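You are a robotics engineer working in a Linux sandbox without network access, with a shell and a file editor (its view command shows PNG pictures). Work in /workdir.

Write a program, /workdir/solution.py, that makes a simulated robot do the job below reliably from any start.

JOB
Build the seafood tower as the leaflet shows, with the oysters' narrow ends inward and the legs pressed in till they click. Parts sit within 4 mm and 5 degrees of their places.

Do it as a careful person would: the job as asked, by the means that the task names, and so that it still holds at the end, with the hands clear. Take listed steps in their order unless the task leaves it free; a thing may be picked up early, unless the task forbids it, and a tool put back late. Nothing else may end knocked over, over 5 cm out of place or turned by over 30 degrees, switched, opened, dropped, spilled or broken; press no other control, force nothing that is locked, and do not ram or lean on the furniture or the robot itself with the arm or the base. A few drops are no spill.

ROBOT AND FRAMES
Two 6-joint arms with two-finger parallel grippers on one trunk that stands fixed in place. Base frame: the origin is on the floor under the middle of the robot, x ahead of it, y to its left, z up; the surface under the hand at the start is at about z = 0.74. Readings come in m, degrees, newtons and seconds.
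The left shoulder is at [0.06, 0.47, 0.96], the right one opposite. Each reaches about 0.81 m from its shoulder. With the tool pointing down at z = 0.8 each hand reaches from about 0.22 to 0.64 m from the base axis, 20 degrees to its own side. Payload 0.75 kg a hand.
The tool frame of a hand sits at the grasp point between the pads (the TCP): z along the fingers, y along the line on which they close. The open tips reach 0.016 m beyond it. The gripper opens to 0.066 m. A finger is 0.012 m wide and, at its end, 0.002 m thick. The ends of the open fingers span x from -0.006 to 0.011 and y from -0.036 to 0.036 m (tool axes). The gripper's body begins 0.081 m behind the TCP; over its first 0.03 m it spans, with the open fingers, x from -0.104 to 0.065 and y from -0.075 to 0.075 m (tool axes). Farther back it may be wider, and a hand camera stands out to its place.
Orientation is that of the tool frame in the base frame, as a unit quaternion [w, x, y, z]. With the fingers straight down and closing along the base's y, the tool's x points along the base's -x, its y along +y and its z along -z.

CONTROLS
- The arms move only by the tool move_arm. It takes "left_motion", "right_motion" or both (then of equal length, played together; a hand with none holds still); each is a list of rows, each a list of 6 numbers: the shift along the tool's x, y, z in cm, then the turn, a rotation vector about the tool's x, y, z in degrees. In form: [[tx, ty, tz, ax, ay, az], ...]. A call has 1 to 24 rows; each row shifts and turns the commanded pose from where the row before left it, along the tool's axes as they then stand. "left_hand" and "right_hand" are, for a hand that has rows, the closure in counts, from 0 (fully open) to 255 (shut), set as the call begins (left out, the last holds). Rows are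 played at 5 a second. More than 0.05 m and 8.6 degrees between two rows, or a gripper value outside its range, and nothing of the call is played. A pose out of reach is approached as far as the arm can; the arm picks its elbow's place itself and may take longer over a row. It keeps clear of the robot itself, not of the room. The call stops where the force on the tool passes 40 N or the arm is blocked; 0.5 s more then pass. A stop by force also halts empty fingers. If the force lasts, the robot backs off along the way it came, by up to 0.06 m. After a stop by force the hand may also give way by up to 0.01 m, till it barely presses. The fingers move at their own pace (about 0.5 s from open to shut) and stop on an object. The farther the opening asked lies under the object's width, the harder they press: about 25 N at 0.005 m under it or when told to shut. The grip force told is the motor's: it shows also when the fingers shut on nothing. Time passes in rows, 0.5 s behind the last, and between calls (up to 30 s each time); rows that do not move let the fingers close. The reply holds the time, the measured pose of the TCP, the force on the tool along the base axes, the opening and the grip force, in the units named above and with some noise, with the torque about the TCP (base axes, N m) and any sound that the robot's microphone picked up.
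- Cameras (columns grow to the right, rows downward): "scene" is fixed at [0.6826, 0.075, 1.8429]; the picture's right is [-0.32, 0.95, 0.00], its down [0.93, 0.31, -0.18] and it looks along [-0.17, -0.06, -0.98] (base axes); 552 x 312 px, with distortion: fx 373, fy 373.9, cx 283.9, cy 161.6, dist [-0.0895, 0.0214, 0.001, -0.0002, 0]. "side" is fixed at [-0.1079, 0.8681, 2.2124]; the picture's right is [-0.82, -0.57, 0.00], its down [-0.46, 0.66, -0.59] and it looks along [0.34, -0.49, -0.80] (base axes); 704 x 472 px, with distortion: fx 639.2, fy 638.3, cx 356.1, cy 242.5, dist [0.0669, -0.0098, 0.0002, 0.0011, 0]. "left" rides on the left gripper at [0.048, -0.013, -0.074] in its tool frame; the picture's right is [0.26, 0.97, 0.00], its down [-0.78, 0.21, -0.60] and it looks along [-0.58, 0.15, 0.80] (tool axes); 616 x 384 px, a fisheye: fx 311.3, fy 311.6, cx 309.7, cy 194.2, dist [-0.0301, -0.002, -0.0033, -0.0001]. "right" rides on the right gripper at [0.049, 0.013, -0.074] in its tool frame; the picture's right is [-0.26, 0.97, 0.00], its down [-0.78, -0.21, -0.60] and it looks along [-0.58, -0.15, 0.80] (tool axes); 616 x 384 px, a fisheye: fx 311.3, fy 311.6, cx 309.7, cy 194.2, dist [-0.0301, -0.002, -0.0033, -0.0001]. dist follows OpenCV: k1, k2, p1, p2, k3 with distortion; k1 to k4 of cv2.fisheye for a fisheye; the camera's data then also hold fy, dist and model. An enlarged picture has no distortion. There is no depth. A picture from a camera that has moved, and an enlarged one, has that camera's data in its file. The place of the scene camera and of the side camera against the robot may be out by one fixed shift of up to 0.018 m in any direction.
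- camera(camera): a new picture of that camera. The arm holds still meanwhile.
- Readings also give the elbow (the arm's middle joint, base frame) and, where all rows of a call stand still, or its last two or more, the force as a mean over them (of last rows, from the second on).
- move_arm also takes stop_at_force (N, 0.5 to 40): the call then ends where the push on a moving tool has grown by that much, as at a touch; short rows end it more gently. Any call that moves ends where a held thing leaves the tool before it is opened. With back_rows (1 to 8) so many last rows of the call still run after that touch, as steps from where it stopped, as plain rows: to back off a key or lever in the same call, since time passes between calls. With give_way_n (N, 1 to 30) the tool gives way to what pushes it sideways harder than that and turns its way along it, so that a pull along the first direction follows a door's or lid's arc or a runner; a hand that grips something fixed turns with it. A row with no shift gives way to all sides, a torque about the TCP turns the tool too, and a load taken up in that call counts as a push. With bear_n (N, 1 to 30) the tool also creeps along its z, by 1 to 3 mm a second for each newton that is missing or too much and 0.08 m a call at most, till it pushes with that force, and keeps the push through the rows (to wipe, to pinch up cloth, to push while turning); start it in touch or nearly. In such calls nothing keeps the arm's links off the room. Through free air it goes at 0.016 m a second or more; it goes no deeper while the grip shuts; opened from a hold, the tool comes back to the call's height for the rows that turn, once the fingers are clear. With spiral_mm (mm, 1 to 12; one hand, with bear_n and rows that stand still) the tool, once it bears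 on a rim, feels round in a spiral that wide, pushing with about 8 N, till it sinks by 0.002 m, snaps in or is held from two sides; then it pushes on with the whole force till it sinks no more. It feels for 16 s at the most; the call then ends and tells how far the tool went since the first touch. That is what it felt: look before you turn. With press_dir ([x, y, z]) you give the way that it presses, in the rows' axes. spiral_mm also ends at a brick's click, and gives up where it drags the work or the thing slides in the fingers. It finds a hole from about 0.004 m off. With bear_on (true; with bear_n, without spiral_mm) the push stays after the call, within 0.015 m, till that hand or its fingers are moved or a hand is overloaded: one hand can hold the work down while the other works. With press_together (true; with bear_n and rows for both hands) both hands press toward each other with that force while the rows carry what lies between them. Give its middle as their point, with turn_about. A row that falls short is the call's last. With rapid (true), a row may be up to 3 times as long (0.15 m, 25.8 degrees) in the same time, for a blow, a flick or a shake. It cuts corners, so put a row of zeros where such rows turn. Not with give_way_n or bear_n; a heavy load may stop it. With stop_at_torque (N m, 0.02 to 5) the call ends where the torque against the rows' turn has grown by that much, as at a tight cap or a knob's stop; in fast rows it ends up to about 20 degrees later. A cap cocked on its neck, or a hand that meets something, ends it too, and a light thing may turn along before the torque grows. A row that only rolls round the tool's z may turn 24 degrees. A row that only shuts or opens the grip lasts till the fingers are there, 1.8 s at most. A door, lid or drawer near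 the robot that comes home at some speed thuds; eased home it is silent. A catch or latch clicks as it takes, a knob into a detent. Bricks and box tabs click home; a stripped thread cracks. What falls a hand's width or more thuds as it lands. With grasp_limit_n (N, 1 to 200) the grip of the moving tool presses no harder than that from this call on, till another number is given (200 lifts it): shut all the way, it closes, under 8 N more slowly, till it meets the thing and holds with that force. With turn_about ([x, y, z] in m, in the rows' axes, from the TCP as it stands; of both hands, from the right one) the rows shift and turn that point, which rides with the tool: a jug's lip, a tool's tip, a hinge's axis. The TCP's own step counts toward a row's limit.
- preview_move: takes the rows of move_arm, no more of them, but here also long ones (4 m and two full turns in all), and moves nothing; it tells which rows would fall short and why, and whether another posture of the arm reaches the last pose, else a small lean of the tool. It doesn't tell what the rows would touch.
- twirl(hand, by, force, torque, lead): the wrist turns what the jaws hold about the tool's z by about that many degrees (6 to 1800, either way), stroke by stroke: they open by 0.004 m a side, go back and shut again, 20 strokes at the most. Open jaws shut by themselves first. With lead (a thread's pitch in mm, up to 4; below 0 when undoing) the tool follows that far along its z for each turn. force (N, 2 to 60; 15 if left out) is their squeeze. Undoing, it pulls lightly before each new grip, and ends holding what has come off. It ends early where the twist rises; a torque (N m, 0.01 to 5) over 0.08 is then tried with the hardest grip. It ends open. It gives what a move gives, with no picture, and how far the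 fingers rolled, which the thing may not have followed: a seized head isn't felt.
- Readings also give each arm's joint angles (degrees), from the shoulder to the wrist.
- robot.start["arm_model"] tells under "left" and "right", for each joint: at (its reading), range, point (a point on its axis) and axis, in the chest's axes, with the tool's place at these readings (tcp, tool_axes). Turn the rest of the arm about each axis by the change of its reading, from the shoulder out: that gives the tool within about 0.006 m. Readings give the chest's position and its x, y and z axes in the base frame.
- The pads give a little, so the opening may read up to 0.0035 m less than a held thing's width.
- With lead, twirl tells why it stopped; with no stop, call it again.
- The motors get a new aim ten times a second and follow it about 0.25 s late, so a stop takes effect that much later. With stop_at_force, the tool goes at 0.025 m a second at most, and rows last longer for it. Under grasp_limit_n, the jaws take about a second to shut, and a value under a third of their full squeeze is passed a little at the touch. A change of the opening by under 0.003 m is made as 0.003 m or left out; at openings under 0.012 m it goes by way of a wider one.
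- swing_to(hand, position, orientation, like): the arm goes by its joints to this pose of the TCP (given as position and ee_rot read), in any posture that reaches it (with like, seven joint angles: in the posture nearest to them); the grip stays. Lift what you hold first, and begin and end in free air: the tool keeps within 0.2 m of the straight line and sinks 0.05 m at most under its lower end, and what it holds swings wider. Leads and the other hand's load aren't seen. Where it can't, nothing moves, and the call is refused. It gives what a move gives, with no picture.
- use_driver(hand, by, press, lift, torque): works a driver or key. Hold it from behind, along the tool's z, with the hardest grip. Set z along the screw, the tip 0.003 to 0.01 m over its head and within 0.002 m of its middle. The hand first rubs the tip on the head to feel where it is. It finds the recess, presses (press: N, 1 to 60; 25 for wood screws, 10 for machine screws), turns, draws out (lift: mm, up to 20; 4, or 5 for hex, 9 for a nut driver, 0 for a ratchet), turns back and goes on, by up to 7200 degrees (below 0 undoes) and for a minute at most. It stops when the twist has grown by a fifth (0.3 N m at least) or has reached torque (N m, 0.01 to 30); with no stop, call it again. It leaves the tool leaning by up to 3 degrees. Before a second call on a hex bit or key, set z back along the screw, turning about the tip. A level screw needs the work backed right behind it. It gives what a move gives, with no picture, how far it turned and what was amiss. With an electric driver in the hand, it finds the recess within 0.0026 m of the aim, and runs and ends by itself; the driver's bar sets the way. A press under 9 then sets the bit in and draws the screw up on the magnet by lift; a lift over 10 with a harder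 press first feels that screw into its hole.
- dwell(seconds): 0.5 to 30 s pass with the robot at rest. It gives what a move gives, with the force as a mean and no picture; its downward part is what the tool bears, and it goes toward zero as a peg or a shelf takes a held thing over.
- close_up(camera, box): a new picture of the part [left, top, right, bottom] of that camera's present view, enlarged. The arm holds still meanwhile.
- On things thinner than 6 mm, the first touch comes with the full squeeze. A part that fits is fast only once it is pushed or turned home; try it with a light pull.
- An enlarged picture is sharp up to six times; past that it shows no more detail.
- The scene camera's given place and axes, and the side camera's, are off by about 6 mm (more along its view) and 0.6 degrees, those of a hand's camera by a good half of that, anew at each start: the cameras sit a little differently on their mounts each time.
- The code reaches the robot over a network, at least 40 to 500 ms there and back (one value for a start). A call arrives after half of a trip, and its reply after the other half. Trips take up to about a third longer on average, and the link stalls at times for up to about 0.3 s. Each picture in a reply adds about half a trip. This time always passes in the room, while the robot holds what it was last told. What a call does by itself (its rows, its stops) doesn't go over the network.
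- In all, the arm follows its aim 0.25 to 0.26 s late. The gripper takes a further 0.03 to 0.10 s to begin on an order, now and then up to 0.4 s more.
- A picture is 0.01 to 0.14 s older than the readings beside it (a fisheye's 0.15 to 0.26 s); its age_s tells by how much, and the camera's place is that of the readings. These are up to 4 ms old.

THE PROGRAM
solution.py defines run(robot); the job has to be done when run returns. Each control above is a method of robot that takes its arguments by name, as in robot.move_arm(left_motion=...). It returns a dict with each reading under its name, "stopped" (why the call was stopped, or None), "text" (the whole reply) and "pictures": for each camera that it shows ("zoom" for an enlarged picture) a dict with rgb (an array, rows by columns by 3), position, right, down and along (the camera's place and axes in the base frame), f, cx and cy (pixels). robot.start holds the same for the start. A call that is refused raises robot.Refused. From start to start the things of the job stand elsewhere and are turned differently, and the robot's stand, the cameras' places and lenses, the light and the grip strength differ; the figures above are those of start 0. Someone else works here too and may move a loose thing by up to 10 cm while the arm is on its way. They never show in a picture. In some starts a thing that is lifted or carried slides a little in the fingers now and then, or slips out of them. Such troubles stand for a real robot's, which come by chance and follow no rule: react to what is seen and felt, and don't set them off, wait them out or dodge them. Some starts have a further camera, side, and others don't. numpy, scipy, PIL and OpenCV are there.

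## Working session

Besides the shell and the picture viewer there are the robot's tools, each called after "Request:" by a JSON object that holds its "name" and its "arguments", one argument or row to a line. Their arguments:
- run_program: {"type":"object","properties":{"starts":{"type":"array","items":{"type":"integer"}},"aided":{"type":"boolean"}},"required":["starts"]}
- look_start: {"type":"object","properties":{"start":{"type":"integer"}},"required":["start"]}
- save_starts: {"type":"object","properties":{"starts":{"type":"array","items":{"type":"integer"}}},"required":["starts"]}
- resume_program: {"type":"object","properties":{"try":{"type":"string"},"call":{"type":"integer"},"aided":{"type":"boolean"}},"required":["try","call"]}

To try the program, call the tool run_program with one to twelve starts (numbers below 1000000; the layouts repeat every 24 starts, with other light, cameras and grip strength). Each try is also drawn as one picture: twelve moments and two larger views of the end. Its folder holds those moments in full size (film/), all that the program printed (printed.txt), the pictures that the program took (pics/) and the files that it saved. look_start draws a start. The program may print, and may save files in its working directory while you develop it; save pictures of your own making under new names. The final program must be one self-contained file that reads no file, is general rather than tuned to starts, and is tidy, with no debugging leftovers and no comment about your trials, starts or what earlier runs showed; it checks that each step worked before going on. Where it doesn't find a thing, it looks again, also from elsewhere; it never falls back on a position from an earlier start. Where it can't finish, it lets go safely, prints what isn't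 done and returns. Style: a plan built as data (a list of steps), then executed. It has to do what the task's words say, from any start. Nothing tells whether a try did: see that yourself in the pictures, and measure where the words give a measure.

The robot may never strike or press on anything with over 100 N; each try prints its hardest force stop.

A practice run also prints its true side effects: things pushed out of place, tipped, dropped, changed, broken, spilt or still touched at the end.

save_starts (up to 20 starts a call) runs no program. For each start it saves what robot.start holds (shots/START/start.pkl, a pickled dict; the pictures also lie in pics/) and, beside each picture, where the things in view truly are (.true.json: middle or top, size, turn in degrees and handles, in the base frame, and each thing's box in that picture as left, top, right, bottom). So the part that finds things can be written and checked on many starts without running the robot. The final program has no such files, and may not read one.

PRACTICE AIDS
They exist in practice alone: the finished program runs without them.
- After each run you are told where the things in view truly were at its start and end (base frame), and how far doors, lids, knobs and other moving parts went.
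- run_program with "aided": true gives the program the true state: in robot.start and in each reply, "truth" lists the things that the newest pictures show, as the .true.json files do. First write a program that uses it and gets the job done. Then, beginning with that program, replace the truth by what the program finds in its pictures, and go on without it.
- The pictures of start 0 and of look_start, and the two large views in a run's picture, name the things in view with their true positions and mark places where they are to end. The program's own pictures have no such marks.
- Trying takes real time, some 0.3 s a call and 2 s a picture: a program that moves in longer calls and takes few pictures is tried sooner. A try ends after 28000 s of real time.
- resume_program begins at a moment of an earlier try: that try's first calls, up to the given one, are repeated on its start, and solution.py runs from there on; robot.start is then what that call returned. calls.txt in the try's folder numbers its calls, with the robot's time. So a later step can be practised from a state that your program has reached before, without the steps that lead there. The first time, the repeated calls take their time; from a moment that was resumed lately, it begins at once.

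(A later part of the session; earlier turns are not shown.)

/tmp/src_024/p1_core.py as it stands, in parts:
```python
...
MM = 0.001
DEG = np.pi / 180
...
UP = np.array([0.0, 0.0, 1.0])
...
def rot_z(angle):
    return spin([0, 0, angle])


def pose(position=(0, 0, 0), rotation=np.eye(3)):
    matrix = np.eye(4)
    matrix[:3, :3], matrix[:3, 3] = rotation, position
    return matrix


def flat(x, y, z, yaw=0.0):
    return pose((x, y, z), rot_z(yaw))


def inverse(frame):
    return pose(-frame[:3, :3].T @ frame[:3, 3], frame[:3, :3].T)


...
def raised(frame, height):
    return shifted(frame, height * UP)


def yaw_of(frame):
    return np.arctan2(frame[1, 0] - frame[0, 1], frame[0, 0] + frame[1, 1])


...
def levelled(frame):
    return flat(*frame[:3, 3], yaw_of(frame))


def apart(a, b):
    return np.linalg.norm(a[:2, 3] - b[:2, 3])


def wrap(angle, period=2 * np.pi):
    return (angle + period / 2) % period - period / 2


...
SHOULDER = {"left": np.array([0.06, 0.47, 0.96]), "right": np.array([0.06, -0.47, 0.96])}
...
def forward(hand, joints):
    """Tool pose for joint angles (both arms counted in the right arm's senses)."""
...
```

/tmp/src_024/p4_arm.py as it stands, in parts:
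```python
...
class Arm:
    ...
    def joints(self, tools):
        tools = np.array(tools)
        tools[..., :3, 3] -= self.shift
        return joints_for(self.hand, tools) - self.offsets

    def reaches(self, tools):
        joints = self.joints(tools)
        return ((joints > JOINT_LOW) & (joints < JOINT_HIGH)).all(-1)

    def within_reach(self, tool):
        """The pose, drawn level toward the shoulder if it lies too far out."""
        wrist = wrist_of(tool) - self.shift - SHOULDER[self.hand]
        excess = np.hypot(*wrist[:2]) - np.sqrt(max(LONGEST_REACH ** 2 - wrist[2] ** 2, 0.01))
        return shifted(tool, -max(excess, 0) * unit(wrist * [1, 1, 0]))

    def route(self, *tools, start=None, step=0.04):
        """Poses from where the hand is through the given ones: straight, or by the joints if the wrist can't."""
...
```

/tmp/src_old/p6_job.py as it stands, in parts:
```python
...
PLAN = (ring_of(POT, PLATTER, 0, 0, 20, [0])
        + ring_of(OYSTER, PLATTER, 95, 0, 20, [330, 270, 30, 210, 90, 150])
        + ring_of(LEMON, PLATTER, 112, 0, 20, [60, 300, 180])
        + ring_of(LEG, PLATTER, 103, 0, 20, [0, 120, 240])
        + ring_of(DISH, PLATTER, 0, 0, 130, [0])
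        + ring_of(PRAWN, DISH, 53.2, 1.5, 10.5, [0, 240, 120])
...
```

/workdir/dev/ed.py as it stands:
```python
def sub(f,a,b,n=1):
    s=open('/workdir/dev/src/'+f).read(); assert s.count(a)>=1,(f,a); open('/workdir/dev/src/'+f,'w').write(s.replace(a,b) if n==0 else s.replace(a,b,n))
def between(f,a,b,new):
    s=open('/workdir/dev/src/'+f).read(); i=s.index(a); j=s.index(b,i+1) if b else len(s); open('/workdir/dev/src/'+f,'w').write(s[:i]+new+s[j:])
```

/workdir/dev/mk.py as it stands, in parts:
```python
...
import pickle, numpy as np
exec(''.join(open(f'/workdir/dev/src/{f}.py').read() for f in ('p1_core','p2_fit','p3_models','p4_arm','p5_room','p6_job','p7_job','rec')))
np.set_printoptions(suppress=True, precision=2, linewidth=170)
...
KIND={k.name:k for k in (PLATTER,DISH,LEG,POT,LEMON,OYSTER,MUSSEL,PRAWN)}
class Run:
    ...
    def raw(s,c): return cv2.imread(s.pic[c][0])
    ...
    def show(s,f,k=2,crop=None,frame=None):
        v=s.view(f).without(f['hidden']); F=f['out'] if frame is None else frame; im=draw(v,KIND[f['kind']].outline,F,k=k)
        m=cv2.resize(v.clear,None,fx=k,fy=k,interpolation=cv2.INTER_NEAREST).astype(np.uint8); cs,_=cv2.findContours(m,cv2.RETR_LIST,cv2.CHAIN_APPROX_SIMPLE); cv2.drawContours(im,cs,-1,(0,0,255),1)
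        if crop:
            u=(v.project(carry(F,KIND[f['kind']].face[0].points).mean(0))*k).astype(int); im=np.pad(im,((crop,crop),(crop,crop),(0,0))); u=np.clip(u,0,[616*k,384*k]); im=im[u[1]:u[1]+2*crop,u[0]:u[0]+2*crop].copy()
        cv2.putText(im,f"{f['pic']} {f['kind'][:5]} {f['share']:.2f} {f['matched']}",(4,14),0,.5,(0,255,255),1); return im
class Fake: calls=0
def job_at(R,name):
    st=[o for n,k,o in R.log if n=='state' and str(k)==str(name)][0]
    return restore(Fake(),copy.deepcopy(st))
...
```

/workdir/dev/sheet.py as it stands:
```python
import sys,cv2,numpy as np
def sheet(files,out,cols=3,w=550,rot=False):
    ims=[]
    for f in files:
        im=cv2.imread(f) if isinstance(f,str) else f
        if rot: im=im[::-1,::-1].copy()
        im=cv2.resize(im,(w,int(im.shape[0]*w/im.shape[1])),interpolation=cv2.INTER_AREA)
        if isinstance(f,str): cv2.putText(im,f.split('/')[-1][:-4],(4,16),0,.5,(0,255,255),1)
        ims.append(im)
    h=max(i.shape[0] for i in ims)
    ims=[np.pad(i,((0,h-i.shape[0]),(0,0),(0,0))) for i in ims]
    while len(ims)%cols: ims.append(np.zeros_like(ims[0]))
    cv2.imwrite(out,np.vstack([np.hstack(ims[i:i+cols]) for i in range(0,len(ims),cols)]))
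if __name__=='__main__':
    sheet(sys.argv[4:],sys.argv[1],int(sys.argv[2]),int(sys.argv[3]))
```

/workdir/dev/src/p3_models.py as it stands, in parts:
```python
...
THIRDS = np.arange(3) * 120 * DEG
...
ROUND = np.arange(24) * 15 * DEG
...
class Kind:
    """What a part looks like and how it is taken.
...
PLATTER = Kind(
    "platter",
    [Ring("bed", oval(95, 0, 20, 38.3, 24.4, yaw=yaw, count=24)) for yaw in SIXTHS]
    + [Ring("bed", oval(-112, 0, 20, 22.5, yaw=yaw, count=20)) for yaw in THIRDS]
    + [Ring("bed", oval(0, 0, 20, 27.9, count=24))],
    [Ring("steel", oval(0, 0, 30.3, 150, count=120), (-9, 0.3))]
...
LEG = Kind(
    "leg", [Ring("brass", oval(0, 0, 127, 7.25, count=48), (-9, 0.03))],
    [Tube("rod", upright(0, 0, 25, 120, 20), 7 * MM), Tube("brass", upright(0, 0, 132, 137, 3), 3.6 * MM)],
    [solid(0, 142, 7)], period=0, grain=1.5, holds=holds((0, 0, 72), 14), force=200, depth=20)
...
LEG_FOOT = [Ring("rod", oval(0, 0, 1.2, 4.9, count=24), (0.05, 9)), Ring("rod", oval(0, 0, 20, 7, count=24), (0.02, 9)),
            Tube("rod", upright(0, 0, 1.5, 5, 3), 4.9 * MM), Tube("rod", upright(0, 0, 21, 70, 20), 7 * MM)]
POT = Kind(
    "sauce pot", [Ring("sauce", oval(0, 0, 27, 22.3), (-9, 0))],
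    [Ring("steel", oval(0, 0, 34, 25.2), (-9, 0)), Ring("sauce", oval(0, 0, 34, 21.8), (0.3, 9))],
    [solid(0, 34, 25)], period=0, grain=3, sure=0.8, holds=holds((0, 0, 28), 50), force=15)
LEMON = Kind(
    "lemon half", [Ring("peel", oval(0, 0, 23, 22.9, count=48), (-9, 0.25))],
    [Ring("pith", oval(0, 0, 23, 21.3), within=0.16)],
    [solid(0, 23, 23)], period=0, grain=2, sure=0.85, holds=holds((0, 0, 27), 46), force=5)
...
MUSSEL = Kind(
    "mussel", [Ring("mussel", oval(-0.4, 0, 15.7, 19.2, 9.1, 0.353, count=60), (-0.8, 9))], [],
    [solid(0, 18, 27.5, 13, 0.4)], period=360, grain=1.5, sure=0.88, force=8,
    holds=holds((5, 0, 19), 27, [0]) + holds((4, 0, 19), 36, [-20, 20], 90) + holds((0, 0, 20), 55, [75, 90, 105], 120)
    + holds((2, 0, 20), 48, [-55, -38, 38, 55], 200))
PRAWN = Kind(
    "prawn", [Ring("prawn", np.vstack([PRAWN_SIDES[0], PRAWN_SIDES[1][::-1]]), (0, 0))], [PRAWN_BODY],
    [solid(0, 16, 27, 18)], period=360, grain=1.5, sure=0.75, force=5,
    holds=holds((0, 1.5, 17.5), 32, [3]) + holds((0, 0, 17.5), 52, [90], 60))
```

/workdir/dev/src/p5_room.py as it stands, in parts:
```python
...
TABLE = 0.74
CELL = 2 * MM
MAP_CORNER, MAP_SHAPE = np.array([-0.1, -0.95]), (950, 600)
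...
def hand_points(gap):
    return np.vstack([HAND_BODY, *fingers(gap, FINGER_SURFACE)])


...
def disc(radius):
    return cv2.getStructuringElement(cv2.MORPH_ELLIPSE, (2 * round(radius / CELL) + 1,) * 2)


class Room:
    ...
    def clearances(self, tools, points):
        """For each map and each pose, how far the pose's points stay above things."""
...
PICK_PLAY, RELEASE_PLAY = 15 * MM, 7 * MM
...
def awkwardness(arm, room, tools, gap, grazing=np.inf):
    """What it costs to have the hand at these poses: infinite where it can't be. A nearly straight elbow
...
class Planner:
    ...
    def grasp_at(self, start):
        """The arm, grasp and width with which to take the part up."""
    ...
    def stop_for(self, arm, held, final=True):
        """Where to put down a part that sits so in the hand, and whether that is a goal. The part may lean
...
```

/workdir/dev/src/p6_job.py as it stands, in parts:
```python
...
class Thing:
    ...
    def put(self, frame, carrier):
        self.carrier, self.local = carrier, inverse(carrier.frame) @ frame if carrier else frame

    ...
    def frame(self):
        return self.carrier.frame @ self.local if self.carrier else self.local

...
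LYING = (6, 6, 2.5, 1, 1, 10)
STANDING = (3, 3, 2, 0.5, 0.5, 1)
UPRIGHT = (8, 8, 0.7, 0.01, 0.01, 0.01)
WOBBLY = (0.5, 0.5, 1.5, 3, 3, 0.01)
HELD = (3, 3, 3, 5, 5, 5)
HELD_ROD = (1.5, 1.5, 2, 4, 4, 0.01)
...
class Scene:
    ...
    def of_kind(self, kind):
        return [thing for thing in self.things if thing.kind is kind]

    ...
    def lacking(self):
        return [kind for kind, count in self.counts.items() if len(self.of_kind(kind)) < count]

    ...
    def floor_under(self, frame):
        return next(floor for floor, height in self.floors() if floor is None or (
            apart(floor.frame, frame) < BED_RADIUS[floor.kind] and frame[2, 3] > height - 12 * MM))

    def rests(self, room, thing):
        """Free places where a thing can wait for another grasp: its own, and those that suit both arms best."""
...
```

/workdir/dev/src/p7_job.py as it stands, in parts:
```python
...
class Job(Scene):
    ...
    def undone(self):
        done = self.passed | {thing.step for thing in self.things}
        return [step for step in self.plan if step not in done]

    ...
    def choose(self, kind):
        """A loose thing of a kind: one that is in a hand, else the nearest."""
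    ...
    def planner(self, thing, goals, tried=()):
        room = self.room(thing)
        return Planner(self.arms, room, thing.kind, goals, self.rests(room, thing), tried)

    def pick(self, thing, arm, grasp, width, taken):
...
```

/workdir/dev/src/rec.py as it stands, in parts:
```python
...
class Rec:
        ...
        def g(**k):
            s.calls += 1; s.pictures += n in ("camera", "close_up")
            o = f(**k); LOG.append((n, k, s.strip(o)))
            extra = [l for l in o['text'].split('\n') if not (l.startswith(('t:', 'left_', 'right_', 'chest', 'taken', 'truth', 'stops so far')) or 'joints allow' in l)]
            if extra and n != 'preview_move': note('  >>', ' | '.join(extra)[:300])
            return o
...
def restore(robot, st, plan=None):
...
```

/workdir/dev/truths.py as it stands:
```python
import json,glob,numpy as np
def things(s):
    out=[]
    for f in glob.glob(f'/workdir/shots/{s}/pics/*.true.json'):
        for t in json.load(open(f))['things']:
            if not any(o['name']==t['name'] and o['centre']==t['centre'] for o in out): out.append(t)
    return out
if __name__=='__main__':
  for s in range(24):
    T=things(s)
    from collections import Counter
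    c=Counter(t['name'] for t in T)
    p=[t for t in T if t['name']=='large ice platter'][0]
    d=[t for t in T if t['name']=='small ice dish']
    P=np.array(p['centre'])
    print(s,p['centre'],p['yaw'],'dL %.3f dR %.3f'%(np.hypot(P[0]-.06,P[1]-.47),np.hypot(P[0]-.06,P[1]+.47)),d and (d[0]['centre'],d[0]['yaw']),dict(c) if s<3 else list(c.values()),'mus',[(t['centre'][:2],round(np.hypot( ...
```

```bash
cd /workdir/dev; cat > st4.py <<'E'
"""final truth error per kind in the place's frame, against what the program believed"""
from mk import *
import collections
np.set_printoptions(precision=1)
S=collections.defaultdict(list)
for d in sorted(sum([glob.glob(f'/workdir/runs/{a}_*') for a in sys.argv[1:]],[])):
    R=Run(d.split('/')[-1]); T=[o for n,k,o in R.log if n=='state' and k=='truth']
    if not T: continue
    T=T[0]['truth']; T=T['things'] if isinstance(T,dict) else T
    st=[o for n,k,o in R.log if n=='state' and 'arms' in o][-1]
    fr=lambda t,d=0: flat(*t['centre'][:2],t['foot_top_z'][0],(t['yaw']+d)*DEG)
    P=[fr(t,90) for t in T if 'platter' in t['name']][0]; D=[fr(t,90)@flat(-.0105,0,0) for t in T if 'small ice' in t['name']]
    job=restore(Fake(),copy.deepcopy(st))
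    for th in job.things:
        if th.step and th.step.skill=='lay':
            c=[t for t in T if t['name']==th.kind.name and apart(fr(t),th.frame)<.02 and t['tilt']<2]
            if not c: continue
            B=P if th.step.base is PLATTER else D[0]
            e=min((inverse(B@flat(0,0,0,a)@th.step.place)@fr(c[0]) for a in THIRDS),key=lambda e:np.hypot(*e[:2,3])); b=inverse(th.step.place)@th.local
            S[th.kind.name].append([*e[:2,3]/MM,wrap(yaw_of(e))/DEG*bool(th.kind.period),*b[:2,3]/MM,wrap(yaw_of(b))/DEG*bool(th.kind.period),*(th.frame[:3,:3]@(e-b)[:3,3])[:2]/MM])
for k in S:
    a=np.array(S[k]); print(k,len(a),'truth mean',a[:,:3].mean(0),'sd',a[:,:3].std(0),'believed mean',a[:,3:6].mean(0),'sd',a[:,3:6].std(0),'diff sd',(a[:,:3]-a[:,3:6]).std(0),'world diff',a[:,6:].mean(0) if KIND[k].period else '')
E
OMP_NUM_THREADS=1 python st4.py 024 025; python - <<'E'
import pickle
L=pickle.load(open('/workdir/runs/025_start51/log.pkl','rb')); T=[o for n,k,o in L if n=='state' and k=='truth'][0]['truth']
T=T['things'] if isinstance(T,dict) else T
seen=set()
for t in T:
    if t['name'] not in seen: print(t)
    seen.add(t['name'])
E
```

```text
oyster 51 truth mean [-0.2  0.3  0.2] sd [1.6 1.3 2. ] believed mean [-0.1  0.1  0.4] sd [1.4 1.1 1.1] diff sd [0.6 1.  1.6] world diff [ 0.3 -0.2]
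mussel 12 truth mean [-0.8  0.6 -0.1] sd [1.4 0.9 1.4] believed mean [-0.2  0.1  0. ] sd [1.1 0.7 1.4] diff sd [0.9 1.  0.3] world diff [-0.1  0.2]
prawn 16 truth mean [ 0.3 -0.2  0.2] sd [0.8 1.9 1.7] believed mean [ 0.2 -0.3 -0.6] sd [0.7 1.  0.9] diff sd [0.5 1.9 1.8] world diff [-0.3  0.2]
sauce pot 8 truth mean [-0.1  0.6  0. ] sd [0.8 0.8 0. ] believed mean [-0.6  0.5  0. ] sd [0.8 0.7 0. ] diff sd [1.2 1.4 0. ] world diff 
lemon half 25 truth mean [ 0.2 -0.1  0. ] sd [0.8 1.3 0. ] believed mean [ 0.2 -0.1  0. ] sd [0.8 1.4 0. ] diff sd [0.4 1.  0. ] world diff 
{'name': 'large ice platter', 'centre': [0.38, -0.054, 0.76], 'size': [0.3, 0.3, 0.04], 'yaw': -86.0, 'tilt': 0, 'foot_top_z': [0.74, 0.78]}
{'name': 'oyster', 'centre': [0.294, -0.014, 0.771], 'size': [0.075, 0.045, 0.022], 'yaw': 155.0, 'tilt': 0, 'foot_top_z': [0.76, 0.782]}
{'name': 'lemon half', 'centre': [0.43, 0.049, 0.772], 'size': [0.046, 0.046, 0.023], 'yaw': 50.0, 'tilt': 0, 'foot_top_z': [0.76, 0.783]}
{'name': 'sauce pot', 'centre': [0.379, -0.053, 0.777], 'size': [0.05, 0.05, 0.034], 'yaw': -86.0, 'tilt': 0, 'foot_top_z': [0.76, 0.794]}
{'name': 'small ice dish', 'centre': [0.391, -0.054, 0.904], 'size': [0.199, 0.204, 0.066], 'yaw': -86.0, 'tilt': 0, 'foot_top_z': [0.871, 0.937]}
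{'name': 'prawn', 'centre': [0.348, -0.011, 0.892], 'size': [0.052, 0.034, 0.016], 'yaw': 125.0, 'tilt': 0, 'foot_top_z': [0.883, 0.9]}
{'name': 'mussel', 'centre': [0.331, -0.058, 0.892], 'size': [0.055, 0.027, 0.018], 'yaw': -176.0, 'tilt': 0, 'foot_top_z': [0.883, 0.901]}
```

```bash
cd /workdir/dev; python nv.py 025_start64 690 717 | cut -c1-900; cat > t9.py <<'E'
from mk import *
R=Run('025_start64'); job=job_at(R,714); arm=job.arms[1]
step=job.undone()[0]; thing=job.choose(step.kind); base=job.of_kind(step.base)[0]
goals=[base.frame@step.place]; pl=job.planner(thing,goals); a,g,w=pl.grasp_at(levelled(thing.frame))
tool=levelled(thing.frame)@g@flat(0,0,-.055); print(a.hand,'start',a.frame[:3,3],a.joints(a.frame)/DEG,'\ntool',tool[:3,3],a.joints(tool)/DEG,a.joints(levelled(thing.frame)@g)/DEG)
room=job.room(); start=a.frame; pts=hand_points(.066)
for h in np.arange(min(start[2,3],tool[2,3]),1.2,.03):
    over=[a.within_reach(raised(e,max(h-e[2,3],0))) for e in (start,tool)]; ac=np.array([over[0]]+a.route(*over,start=over[0],step=.015))
    print(round(h,2),a.reaches(ac[1:]).mean(),room.clearances(ac,pts)[3].min().round(3),a.joints(over[0])/DEG,a.joints(over[1])/DEG)
E
OMP_NUM_THREADS=1 python t9.py
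```

```text
 pr82 =pr0.3/-1 pr92 =pr1.2/-0 =pr2.1/-0
692 mussel L -40 0 22 52 mu100 pick1.4 G26 mu100 H[0 0 0] [0 0 1] >18 mu0/0@704 mu100 H[0 0 0] [0 0 0] >9 sm77 place0.6 [0.4 -1 3.5] sm75 mu108 =mu1.5/3
714 mussel L 20 -5 29 81 !!714 no free way for the left hand
714 mussel L 20 -5 29 81 !!714 no free way for the left hand
714 mussel L 20 -5 29 81 !!714 no free way for the left hand
714 mussel L 20 -5 29 81 !!714 no free way for the left hand
714 mussel L 20 -5 29 81 !!714 no free way for the left hand
714 mussel L 20 -5 29 81 !!714 no free way for the left hand
714 mussel L 20 -5 29 81 !!714 no free way for the left hand
714 mussel L 20 -5 29 81 !!714 no free way for the left hand
714 mussel L 20 -5 29 81 !!714 no free way for the left hand
714 mussel L 20 -5 29 81 !!714 no free way for the left hand
714 mussel L 20 -5 29 81 !!714 no free way for the left hand
714 mussel L 20 -5 29 81 !!714 no free way for the left hand
714 mussel L 20 -5 29 81 !!714 no free way for the left hand
714 mussel L 20 -5 29 81 !!714 no free way for the left hand
714 mussel L 20 -5 29 81 !!714 no free way for the left hand
714 mussel L 20 -5 29 81 !!714 no free way for the left hand
714 mussel L 20 -5 29 81 !!714 no free way for the left hand
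714 mussel L 20 -5 29 81 !!714 no free way for the left hand
714 mussel L 20 -5 29 81 !!714 no free way for the left hand
714 mussel L 20 -5 29 81 !!714 no free way for the left hand EVALsa1 2.2mm 0deg z0 t0 | oy6 2.1mm 3deg z0 t0 | le3 2.1mm 0deg z0 t0 | sm1 1.5mm 0deg z0 t0 | pr2 2.4mm 1deg z2 t0 | mu2 345.6mm 168deg z141 t0 ENDreal 1765.1 cpu 87.9
left start [ 0.43 -0.08  0.95] [-55.12  41.31  57.84  -5.48  44.36  12.73] 
tool [0.55 0.27 0.82] [-23.63  74.74  11.79   5.43 117.05  27.19] [-23.32  66.12  39.04   5.23  98.43  26.33]
0.82 1.0 -0.045 [-55.12  41.31  57.84  -5.48  44.36  12.73] [-23.63  66.07  29.15   5.24 108.37  26.63]
0.85 1.0 -0.04 [-55.12  41.31  57.84  -5.48  44.36  12.73] [-23.63  63.19  29.15   5.29 111.25  26.81]
0.88 1.0 -0.036 [-55.12  41.31  57.84  -5.48  44.36  12.73] [-23.63  60.29  29.15   5.36 114.14  27.  ]
0.91 1.0 -0.028 [-55.12  41.31  57.84  -5.48  44.36  12.73] [-23.63  57.36  29.15   5.43 117.07  27.2 ]
0.94 1.0 -0.023 [-55.12  41.31  57.84  -5.48  44.36  12.73] [-23.63  54.4   29.15   5.53 120.02  27.41]
0.97 1.0 -0.004 [-55.12  40.74  55.57  -5.1   47.17  12.22] [-23.63  51.39  29.15   5.63 123.02  27.63]
1.0 0.9354838709677419 0.024 [-55.12  40.29  50.65  -4.52  52.51  11.37] [-23.63  48.33  29.15   5.76 126.07  27.88]
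1.03 0.8928571428571429 0.056 [-55.12  40.74  44.09  -4.03  58.58  10.56] [-23.63  45.2   29.15   5.92 129.19  28.15]
1.06 0.8518518518518519 0.085 [-55.12  42.74  34.63  -3.6   66.01   9.71] [-23.63  41.99  29.15   6.1  132.4   28.44]
1.09 0.8076923076923077 0.114 [-55.12  42.48  29.15  -3.37  71.72   9.13] [-23.63  38.68  29.15   6.33 135.7   28.78]
1.12 0.7692307692307693 0.151 [-55.12  39.19  29.15  -3.27  75.     8.82] [-23.63  35.25  29.15   6.6  139.12  29.18]
1.15 0.6923076923076923 0.21 [-55.12  35.78  29.15  -3.18  78.4    8.51] [-23.63  31.67  29.15   6.95 142.68  29.64]
1.18 0.6538461538461539 0.24 [-55.12  32.22  29.15  -3.11  81.94   8.2 ] [-23.63  27.9   29.15   7.4  146.44  30.21]
```

```bash
cd /workdir/dev; cat t_plan.py; cat v_bare.py | head -30; grep -h "hop False" ../runs/025*/notes.txt | wc -l; grep -c "hop False" ../runs/025*/notes.txt | tr '\n' ' '
```

```text
from mk import *
from truths import things
import time,sys
class R: pass
KN={'oyster':OYSTER,'lemon half':LEMON,'sauce pot':POT,'prawn':PRAWN,'mussel':MUSSEL,'small ice dish':DISH}
def setup(s):
    r=R(); r.start=pickle.load(open(f'/workdir/shots/{s}/start.pkl','rb')); job=Job(r,PLAN); job.surveyed=True
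    T=things(s); p=[t for t in T if 'platter' in t['name']][0]
    job.platter=Thing(PLATTER,flat(*p['centre'][:2],TABLE,wrap((p['yaw']+90)*DEG,120*DEG))); job.things=[job.platter]
    for t in T:
        if t['name'] in KN:
            k=KN[t['name']]; F=flat(*t['centre'][:2],t['foot_top_z'][0],t['yaw']*DEG)
            if k is DISH:
                F=F@flat(0,0,0,90*DEG)@flat(-.0105,0,0)
                for dx in (-.075,0,.075): job.things.append(Thing(LEG,F@flat(0.006+dx,-.143,0)))
            job.things.append(Thing(k,F))
    cx,cy=p['centre'][:2]; a=cells_of(np.array([[cx-.175,cy-.185],[cx+.23,cy+.185]])); job.bare[a[0,1]:a[1,1],a[0,0]:a[1,0]]=True
    return job
if __name__=='__main__':
  for s in map(int,sys.argv[1:]):
    job=setup(s); c=job.platter.frame[:2,3]; line=f'{s} dL {np.linalg.norm(c-[.06,.47]):.2f} dR {np.linalg.norm(c-[.06,-.47]):.2f}'; t0=time.time(); last=None
    for step in PLAN:
        if not step.kind: continue
        free=[t for t in job.of_kind(step.kind) if t.step is None]
        if not free: job.things.append(Thing(step.kind,flat(c[0]+.05,c[1]+.3,.744)))
        th=job.choose(step.kind); base=job.of_kind(step.base)[0]; line+=' |'+step.kind.name[:2] if step.kind is not last else ' ,'; last=step.kind
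        goals=[base.frame@step.place@flat(0,0,0,t) for t in th.kind.turns]
        for hop in range(5):
            pl=job.planner(th,goals)
            try:
                arm,g,w=pl.grasp_at(th.frame); arm.reading=th.frame@g; arm.gap=w; th.taken_from=th.frame; th.put(th.frame,arm)
                tg,ok=pl.stop_for(arm,th.local)
            except Trouble: line+=' XXX'; th.put(goals[0],base); th.step=step; break
            cost=awkwardness(arm,pl.room,(tg@g)[None],w+RELEASE_PLAY)[0]
            line+=' '+'*'*bool(w>.034 and th.kind in(MUSSEL,PRAWN)); pit=np.degrees(np.arcsin(g[2,0])); rol=np.degrees(np.arcsin(g[2,1]))
            line+=f'{arm.hand[0]}{abs(pit):.0f}'+(f'/{abs(rol):.0f}' if abs(rol)>1 else '')+(f'!{cost:.0f}' if cost>=35 else '')
            th.put(levelled(tg),job.floor_under(tg))
            if ok: th.step=step; break
        if th.kind is LEG:
            grasps,strain,_=grasps_of(LEG); T=np.array([pose(carry(th.frame,LEG_SHOULDER)-g[:3,:3]@[(3-7*g[2,0])*MM,0,.016],g[:3,:3]) for g in grasps])
            cs=np.array([awkwardness(a,job.room(th),T,.033)+strain/2+20*(a is not arm) for a in job.arms]); h,i=divmod(cs.argmin(),len(T))
            line+=f'(P{job.arms[h].hand[0]}{abs(np.degrees(np.arcsin(T[i,2,0]))):.0f}:{cs.min():.0f})'
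    print(line,round(time.time()-t0),flush=True)
from mk import *
ims=[]
for r in sys.argv[1:]:
    L=pickle.load(open(glob.glob(f'/workdir/runs/{r}')[0]+'/log.pkl','rb')); st=[o for n,k,o in L if n=='state' and k=='ready'][0]
    bare=np.unpackbits(np.frombuffer(zlib.decompress(st['bare']),np.uint8))[:MAP_SHAPE[0]*MAP_SHAPE[1]].reshape(MAP_SHAPE)
    b=cv2.morphologyEx(bare,cv2.MORPH_CLOSE,disc(4*MM)); d=cv2.distanceTransform(b,cv2.DIST_L2,5)*2
    im=np.zeros((*MAP_SHAPE,3),np.uint8); im[b>0]=(120,60,0); im[d>30]=(0,120,120); im[d>36]=(0,200,200); im[d>42]=(0,255,0)
    for k,l,c,*_ in st['things']:
        for body in globals()[k].solids: cv2.polylines(im,[cv2.convexHull(cells_of(carry(l,body)))],True,(255,255,255),1)
    for s in SHOULDER.values():
        for rr in (.55,.62,.68): cv2.circle(im,tuple(map(int,cells_of(s))),int(rr/CELL),(0,0,255),1)
    im=im[225:725,130:450]; ims.append(np.ascontiguousarray(im.transpose(1,0,2)[::-1,::-1]))
sheet(ims,'/workdir/viz/a.png',2,750)
153
../runs/025_start51/notes.txt:8 ../runs/025_start52/notes.txt:16 ../runs/025_start53/notes.txt:11 ../runs/025_start54/notes.txt:8 ../runs/025_start55/notes.txt:15 ../runs/025_start56/notes.txt:6 ../runs/025_start58/notes.txt:4 ../runs/025_start60/notes.txt:16 ../runs/025_start62/notes.txt:19 ../runs/025_start63/notes.txt:16 ../runs/025_start64/notes.txt:14 ../runs/025_start65/notes.txt:20 
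```

```bash
cd /workdir/dev; rm -rf /tmp/src_025; cp -r src /tmp/src_025; cat > t_plan2.py <<'E'
"""offline plan from the ready states of real runs"""
from mk import *
import time
def simulate(job,verbose=True):
    line=''; last=None; hops=0; bad=0
    for step in PLAN:
        if not step.kind: continue
        th=job.choose(step.kind); base=job.of_kind(step.base)[0]; line+=' |'+step.kind.name[:2] if step.kind is not last else ' ,'; last=step.kind
        goals=[base.frame@step.place@flat(0,0,0,t) for t in th.kind.turns]
        for hop in range(6):
            pl=job.planner(th,goals); hops+=1
            try:
                arm,g,w=pl.grasp_at(th.frame); arm.reading=forward(arm.hand,arm.joints(th.frame@g)); arm.gap=w; th.taken_from=th.frame; th.put(th.frame,arm)
                tg,ok=pl.stop_for(arm,th.local)
            except Trouble: line+=' XXX'; bad+=1; th.put(goals[0],base); th.step=step; break
            cost=awkwardness(arm,pl.room,(tg@g)[None],w+RELEASE_PLAY)[0]
            line+=' '+'*'*bool(w>.034 and th.kind in(MUSSEL,PRAWN)); pit=np.degrees(np.arcsin(g[2,0])); rol=np.degrees(np.arcsin(g[2,1]))
            line+=f'{arm.hand[0]}{abs(pit):.0f}'+(f'/{abs(rol):.0f}' if abs(rol)>1 else '')+(f'!{cost:.0f}' if cost>=35 else '')
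            th.put(levelled(tg),job.floor_under(tg))
            if ok: th.step=step; break
        else: line+=' LOOP'; bad+=1; th.put(goals[0],base); th.step=step
    return hops,bad,line
if __name__=='__main__':
  for r in sys.argv[1:]:
    R=Run(r); job=job_at(R,'ready'); t0=time.time()
    if job.lacking(): print(r,'lacking',[k.name for k in job.lacking()]); continue
    h,b,line=simulate(job); print(r[-2:],h,b,line,round(time.time()-t0),flush=True)
E
python - <<'E'
from ed import *
between('p6_job.py','    def rests(self','    # ------------------------------------------------------------ moving','''    def rests(self, room, thing):
        """Where a thing can wait for another grasp: at its own place, or on bare table that suits both arms."""
        bare = cv2.morphologyEx(self.bare.astype(np.uint8), cv2.MORPH_CLOSE, disc(4 * MM)) * (room.tight < TABLE + MM)
        spare = cv2.distanceTransform(bare, cv2.DIST_L2, 5)[::3, ::3] * CELL - thing.kind.radius
        rows, columns = np.nonzero(spare > 5 * MM)
        spots = np.c_[np.c_[columns, rows] * 3 * CELL + MAP_CORNER, np.full(len(rows), TABLE)]
        reach = np.max([np.linalg.norm(spots - shoulder, axis=1) for shoulder in SHOULDER.values()], 0)
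        chosen = [(thing.taken_from if thing.held else thing.frame)[:3, 3]]
        for spot in [] if thing.kind.depth else spots[np.argsort(reach + 6 * np.maximum(18 * MM - spare[rows, columns], 0))]:
            if len(chosen) < 7 and all(np.linalg.norm(spot - other) > 0.025 for other in chosen):
                chosen.append(spot)
        return [pose(spot, rot_z(yaw)) for spot in chosen for yaw in (ROUND[::4] if thing.kind in (POT, LEMON) else ROUND)]

''')
E
RS=$(cd ../runs; ls -d 024* 025*); export OMP_NUM_THREADS=1
(python t_plan2.py $RS > /tmp/new.txt 2>&1 &
mkdir -p /tmp/old; sed 's#/workdir/dev/src/#/tmp/src_025/#' mk.py > /tmp/old/mk.py; cp t_plan2.py /tmp/old/; cd /tmp/old; PYTHONPATH=/tmp/old python t_plan2.py $RS > /tmp/old.txt 2>&1; wait); cut -c1-9 /tmp/old.txt | tr '\n' '|'; echo; cut -c1-400 /tmp/new.txt
```

```text
Traceback|  File "/|    from |  File "/|    exec(|    ~~~~^|  File "<|ModuleNot|
26 23 0  |sa r0 |oy l45 , l0 r35 , l35 r25 , l5/10 , l0 , l0 |le r30 , r0 , r0 |le r20 , r10 , r0 |sm r5 |pr l42 , l5 , l42!inf |mu l10/5 , l35 , l37/5 r20 5
35 28 0  |sa r10 |oy l0 r0 , r25 , l0 r10 , l0 r0 , l25 , l20 |le r20 , r0 , r0 |le r5 , r0 , r0 |sm r0 |pr l10 r0 , l0 r0 , l30 |mu l20 r0 , l47/5 r0 , *l20 r0 7
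37 29 0  |sa r0 |oy l0 r48 , l0 r35 , l29/10 , l0 r53 , l15 , l25/10 |le r15 , r5 , r0 |le r20 , r0 , r0 |sm r0 |pr l10 r10 , l0 r5 , l0 r5 |mu l0/10 r5 , *l40 r15 , l32 r5 6
47 32 0  |sa r15 |oy l0 r29/10 , l0 r35 , l0 r42 , l0 r25 , l15 , l5 |le r20 l25 , r10 , r0 |le r35 , r20 , r10 |sm r20 |pr l10 r30 , l5 r25 , l0 l20 |mu *l42 r25/5 , *l45 l5 r32 , l15 r15 9
51 23 0  |sa r5 |oy l40 , l0 r5 , l0/10 , l0 r5 , l0 , l0 |le r20!inf , r0 , r5 |le r10 , r0 , r0 |sm r0 |pr l42!inf , l37 , l5 |mu l32 , l15 , l30 r10 4
52 28 0  |sa r0 |oy l0 r15 , l0 r10 , l0 r30 , l0 r10 , l0 , l0 |le r30 , r0 , r0 |le r20 , r10 , r0 |sm r5 |pr l0 r0 , l10 , l0 r10 |mu l32 , l0 r0 , *l30 r20 6
53 27 0  |sa r0 |oy l0 r15 , l0 r15 , l0 r25 , l0 r10 , l0 , l0 |le r25 , r0 , r0 |le r15 , r5 , r0 |sm r0 |pr l0 r10 , l0 r15 , l10 |mu l40 , l37/5 r20 , l32 4
54 26 0  |sa r0 |oy l0 r10 , l0 r5 , l0 r20 , l0 r5 , l0 , l0 |le r25!35 , r0 , r0 |le r15 , r5 , r0 |sm r0 |pr l0 r10 , l0 r0 , l10 |mu l40 , l32/5 , l25 4
55 27 0  |sa r5 |oy l0 r10 , r35 , l0 r25 , l0 r0 , l0 , l0 |le r30 , r0 , r5 |le r20 , r10 , r0 |sm r5 |pr l0 r0 , l5 , l0 r15 |mu l10/5 r15 , l38 , l15 r15 8
56 22 0  |sa r5 |oy l40 , l0 r10 , l0 r15 , l0/10 , l0 , l0 |le r25!inf , r0 , r5 |le r10 , r5 , r0 |sm r0 |pr l42 , l42 , l5 |mu l32 , l35/5 , l15 4
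58 22 0  |sa r0 |oy l35 , l0 r30 , l10/5 , l5/5 , l0 , l0 |le r25!inf , r0 , r5 |le r10 , r0 , r0 |sm r0 |pr l30 , l30 , l0 |mu l25 , l15 l5 , l15 3
60 29 0  |sa r5 |oy l0 r15/5 , l0 r0 , l0 r35 , l0 r0 , l5 , l0 |le r0 l15 , r0 , r0 |le r25 , r20 , r0 |sm r10 |pr l10 , l0 r25 , l0 r0 |mu l5 r25 , l10/5 , l32 r10 11
62 25 0  |sa r5 |oy l45 , r25 , l0 r20 , l0 r5 , l0 , l0 |le r20!36 , r0 , r0 |le r10 , r0 , r0 |sm r0 |pr l0 r10 , l5 r5 , l5 |mu l42 , l20 , l25 r5 6
63 28 0  |sa r5 |oy l0 r0 , l0 r0 , l0 r20 , l0 r0 , l0 , l5 |le r25 , r0 , r5 |le r15 , r5 , r0 |sm r0 |pr l0 r10 , l0 r0 , l5 |mu l0 r5 , l25/5 , l25 r5 8
64 26 0  |sa r5 |oy l0 r5 , l0 r0 , l0 r20 , l0 r0 , l0 , l0 |le r25 , r0 , r10 |le r15 , r5 , r0 |sm r0 |pr l0 r10 , l0 r5 , l10 |mu l38 , l20/5 , l10/10 8
65 31 0  |sa r15 |oy l0 r29/10 , l0 r10 , l0 r42 , l0 r10 , l15 , l5 |le r0 l20 , r10 , r0 |le r38 , r25 , r0 |sm r20 |pr l0 l20 , l0 r32 , l0 r5 |mu *l32 r30 , *l32 r10 , l0 r20/5 9
```

```bash
cd /workdir/dev; cat > st5.py <<'E'
from mk import *
import collections
np.set_printoptions(precision=2)
S=collections.defaultdict(list); N={v:k for k,v in dict(LYING=LYING,HELD=HELD,ROD=HELD_ROD,WOB=WOBBLY,STAND=STANDING,UP=UPRIGHT).items()}
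for d in sorted(glob.glob(f'/workdir/runs/{sys.argv[1]}_*')):
    R=Run(d.split('/')[-1]); seen=set()
    for f in R.fits:
        s=N.get(tuple(f['slack']))
        if not s or (f['pic'],f['kind']) in seen or (s=='UP' and f['reach']<.01): continue
        seen.add((f['pic'],f['kind']))
        S[s,f['kind'][:5]].append((f['share'],f['matched'],f['matched']/max(f['share'],.01),int(d[-2:]),f['pic']))
for k in sorted(S):
    a=np.array(S[k]); w=a[np.argsort(a[:,0])[:5]]
    print(k,len(a),'share 2/10/50',np.percentile(a[:,0],[2,10,50]),'open',np.percentile(a[:,2],[2,10,50,90]).round(),' worst',' '.join(f'{r[3]:.0f}:{r[4]:.0f}({r[0]:.2f},{r[1]:.0f})' for r in w if r[0]<.55))
E
OMP_NUM_THREADS=1 python st5.py 025
```

```text
('HELD', 'lemon') 75 share 2/10/50 [0.54 0.86 1.  ] open [38. 40. 52. 58.]  worst 65:370(0.28,11) 65:372(0.41,15)
('HELD', 'musse') 94 share 2/10/50 [0.   0.13 1.  ] open [ 0.  7. 44. 56.]  worst 62:672(0.00,0) 62:675(0.00,0) 62:717(0.00,0) 62:715(0.00,0) 62:710(0.00,0)
('HELD', 'oyste') 248 share 2/10/50 [0.34 0.67 0.78] open [54. 72. 78. 84.]  worst 53:386(0.16,14) 53:339(0.29,23) 53:335(0.30,24) 53:331(0.30,24) 53:333(0.33,27)
('HELD', 'prawn') 97 share 2/10/50 [0.67 0.79 0.93] open [36. 38. 42. 43.]  worst 56:547(0.00,0)
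('HELD', 'sauce') 24 share 2/10/50 [0.54 0.7  0.84] open [23. 24. 28. 30.]  worst 52:62(0.53,16)
('HELD', 'small') 32 share 2/10/50 [0.72 0.81 0.91] open [ 83.  91. 107. 126.]  worst 
('LYING', 'lemon') 133 share 2/10/50 [0.  0.8 1. ] open [ 0. 24. 48. 65.]  worst 51:472(0.00,0) 52:416(0.00,0) 63:384(0.00,0) 60:446(0.00,0) 65:358(0.47,30)
('LYING', 'musse') 91 share 2/10/50 [0.  0.5 1. ] open [ 0. 13. 60. 60.]  worst 52:915(0.00,0) 52:840(0.00,0) 62:646(0.00,0) 62:608(0.00,0) 60:779(0.00,0)
('LYING', 'oyste') 312 share 2/10/50 [0.24 0.72 0.83] open [ 4. 74. 96. 96.]  worst 65:328(0.00,0) 63:505(0.00,0) 56:279(0.00,0) 55:458(0.00,0) 64:252(0.00,0)
('LYING', 'prawn') 119 share 2/10/50 [0.45 0.83 0.94] open [ 7. 29. 48. 48.]  worst 63:769(0.00,0) 60:592(0.00,0) 56:589(0.35,17)
('LYING', 'sauce') 59 share 2/10/50 [0.62 0.8  0.95] open [38. 38. 43. 46.]  worst 55:37(0.08,4)
('LYING', 'small') 20 share 2/10/50 [0.78 0.8  0.88] open [122. 141. 150. 160.]  worst 
('ROD', 'leg') 75 share 2/10/50 [0.45 0.62 0.84] open [40. 44. 49. 55.]  worst 54:368(0.29,16) 54:442(0.45,21) 63:445(0.46,23) 54:370(0.54,20)
('STAND', 'platt') 404 share 2/10/50 [0.57 0.68 0.84] open [ 38.  53.  88. 140.]  worst 65:454(0.00,0) 64:358(0.33,21) 56:296(0.47,36) 58:157(0.47,46) 52:189(0.52,34)
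('STAND', 'small') 130 share 2/10/50 [0.32 0.55 0.69] open [ 37.  44.  72. 114.]  worst 65:712(0.24,12) 65:880(0.26,11) 65:868(0.29,13) 58:528(0.35,20) 55:554(0.43,27)
('UP', 'leg') 36 share 2/10/50 [0.87 1.   1.  ] open [30. 31. 33. 35.]  worst 
('WOB', 'leg') 40 share 2/10/50 [0.28 0.62 0.69] open [51. 57. 72. 73.]  worst 54:383(0.04,3) 53:578(0.34,25)
```

```bash
cd /workdir/dev; cat > pick.py <<'E'
"""python pick.py RUN:pic:kindprefix ... : chosen fits drawn (cropped if CROP is set)"""
from mk import *
import os
ims=[]; runs={}; crop=int(os.environ.get('CROP',0))
for a in sys.argv[1:]:
    r,c,*k=a.split(':'); R=runs.setdefault(r,None) or Run(r); runs[r]=R; c=min(R.pic,key=lambda p:abs(p-int(c)))
    fs=[f for f in R.fits if f['pic']==c and (not k or f['kind'].startswith(k[0]))]
    if fs and tuple(fs[0]['slack'])==HELD_ROD: KIND['leg']=Kind('leg',LEG_FOOT[:1],LEG_FOOT[1:],LEG.solids,0,1)
    im=R.show(fs[int(k[1]) if len(k)>1 else 0],k=2,crop=crop) if fs else cv2.resize(R.raw(c),None,fx=2,fy=2); KIND['leg']=LEG
    ims.append(im)
sheet(ims,'/workdir/viz/a.png',4 if crop else 3 if len(ims)>4 else 2,380 if crop else 560 if len(ims)>4 else 700)
E
OMP_NUM_THREADS=1 python pick.py 025_start53:578:leg 025_start54:368:leg 025_start54:370:leg 025_start63:445:leg 025_start65:370:lemon 025_start65:712:small; python nv.py 025_start54 355 385 | cut -c1-700; python nv.py 025_start53 555 580 | cut -c1-600
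```

```text
 le100 pick1.4 G14 le67 H[-1 -5 -1] [-3 1 0] >0 le29/16@368 H[-18 -32 10] [-26 14 0] >10 le54/20@370 H[-10 -19 4] [-14 7 0] >9 le89 H[-1 -3 0] [-2 0 0] >0 pl100 place5.4 [6.2 -9.8 9.8] down[4 -10.1 -6.1] 1.6 presserright -20 9.6 pl96 le4/3@383 le21/15@385
 pick1.9 G14 le85 H[-1 -1 -1] [-1 1 0] >0 le62 H[0 0 -1] [0 0 0] >0 pl82 place0.6 [1.1 0.7 18.7] down[0.5 0.1 11.2] 0.6 down[-0.2 -0.1 4.7] 0.1 down[2 1.1 2.2] 10.7 down[2.5 1.2 2.1] 10.9 down[2.3 0.7 2.1] 10.4 presserright 0 0.2 pl83 le34/25@578 le18/10@580
```

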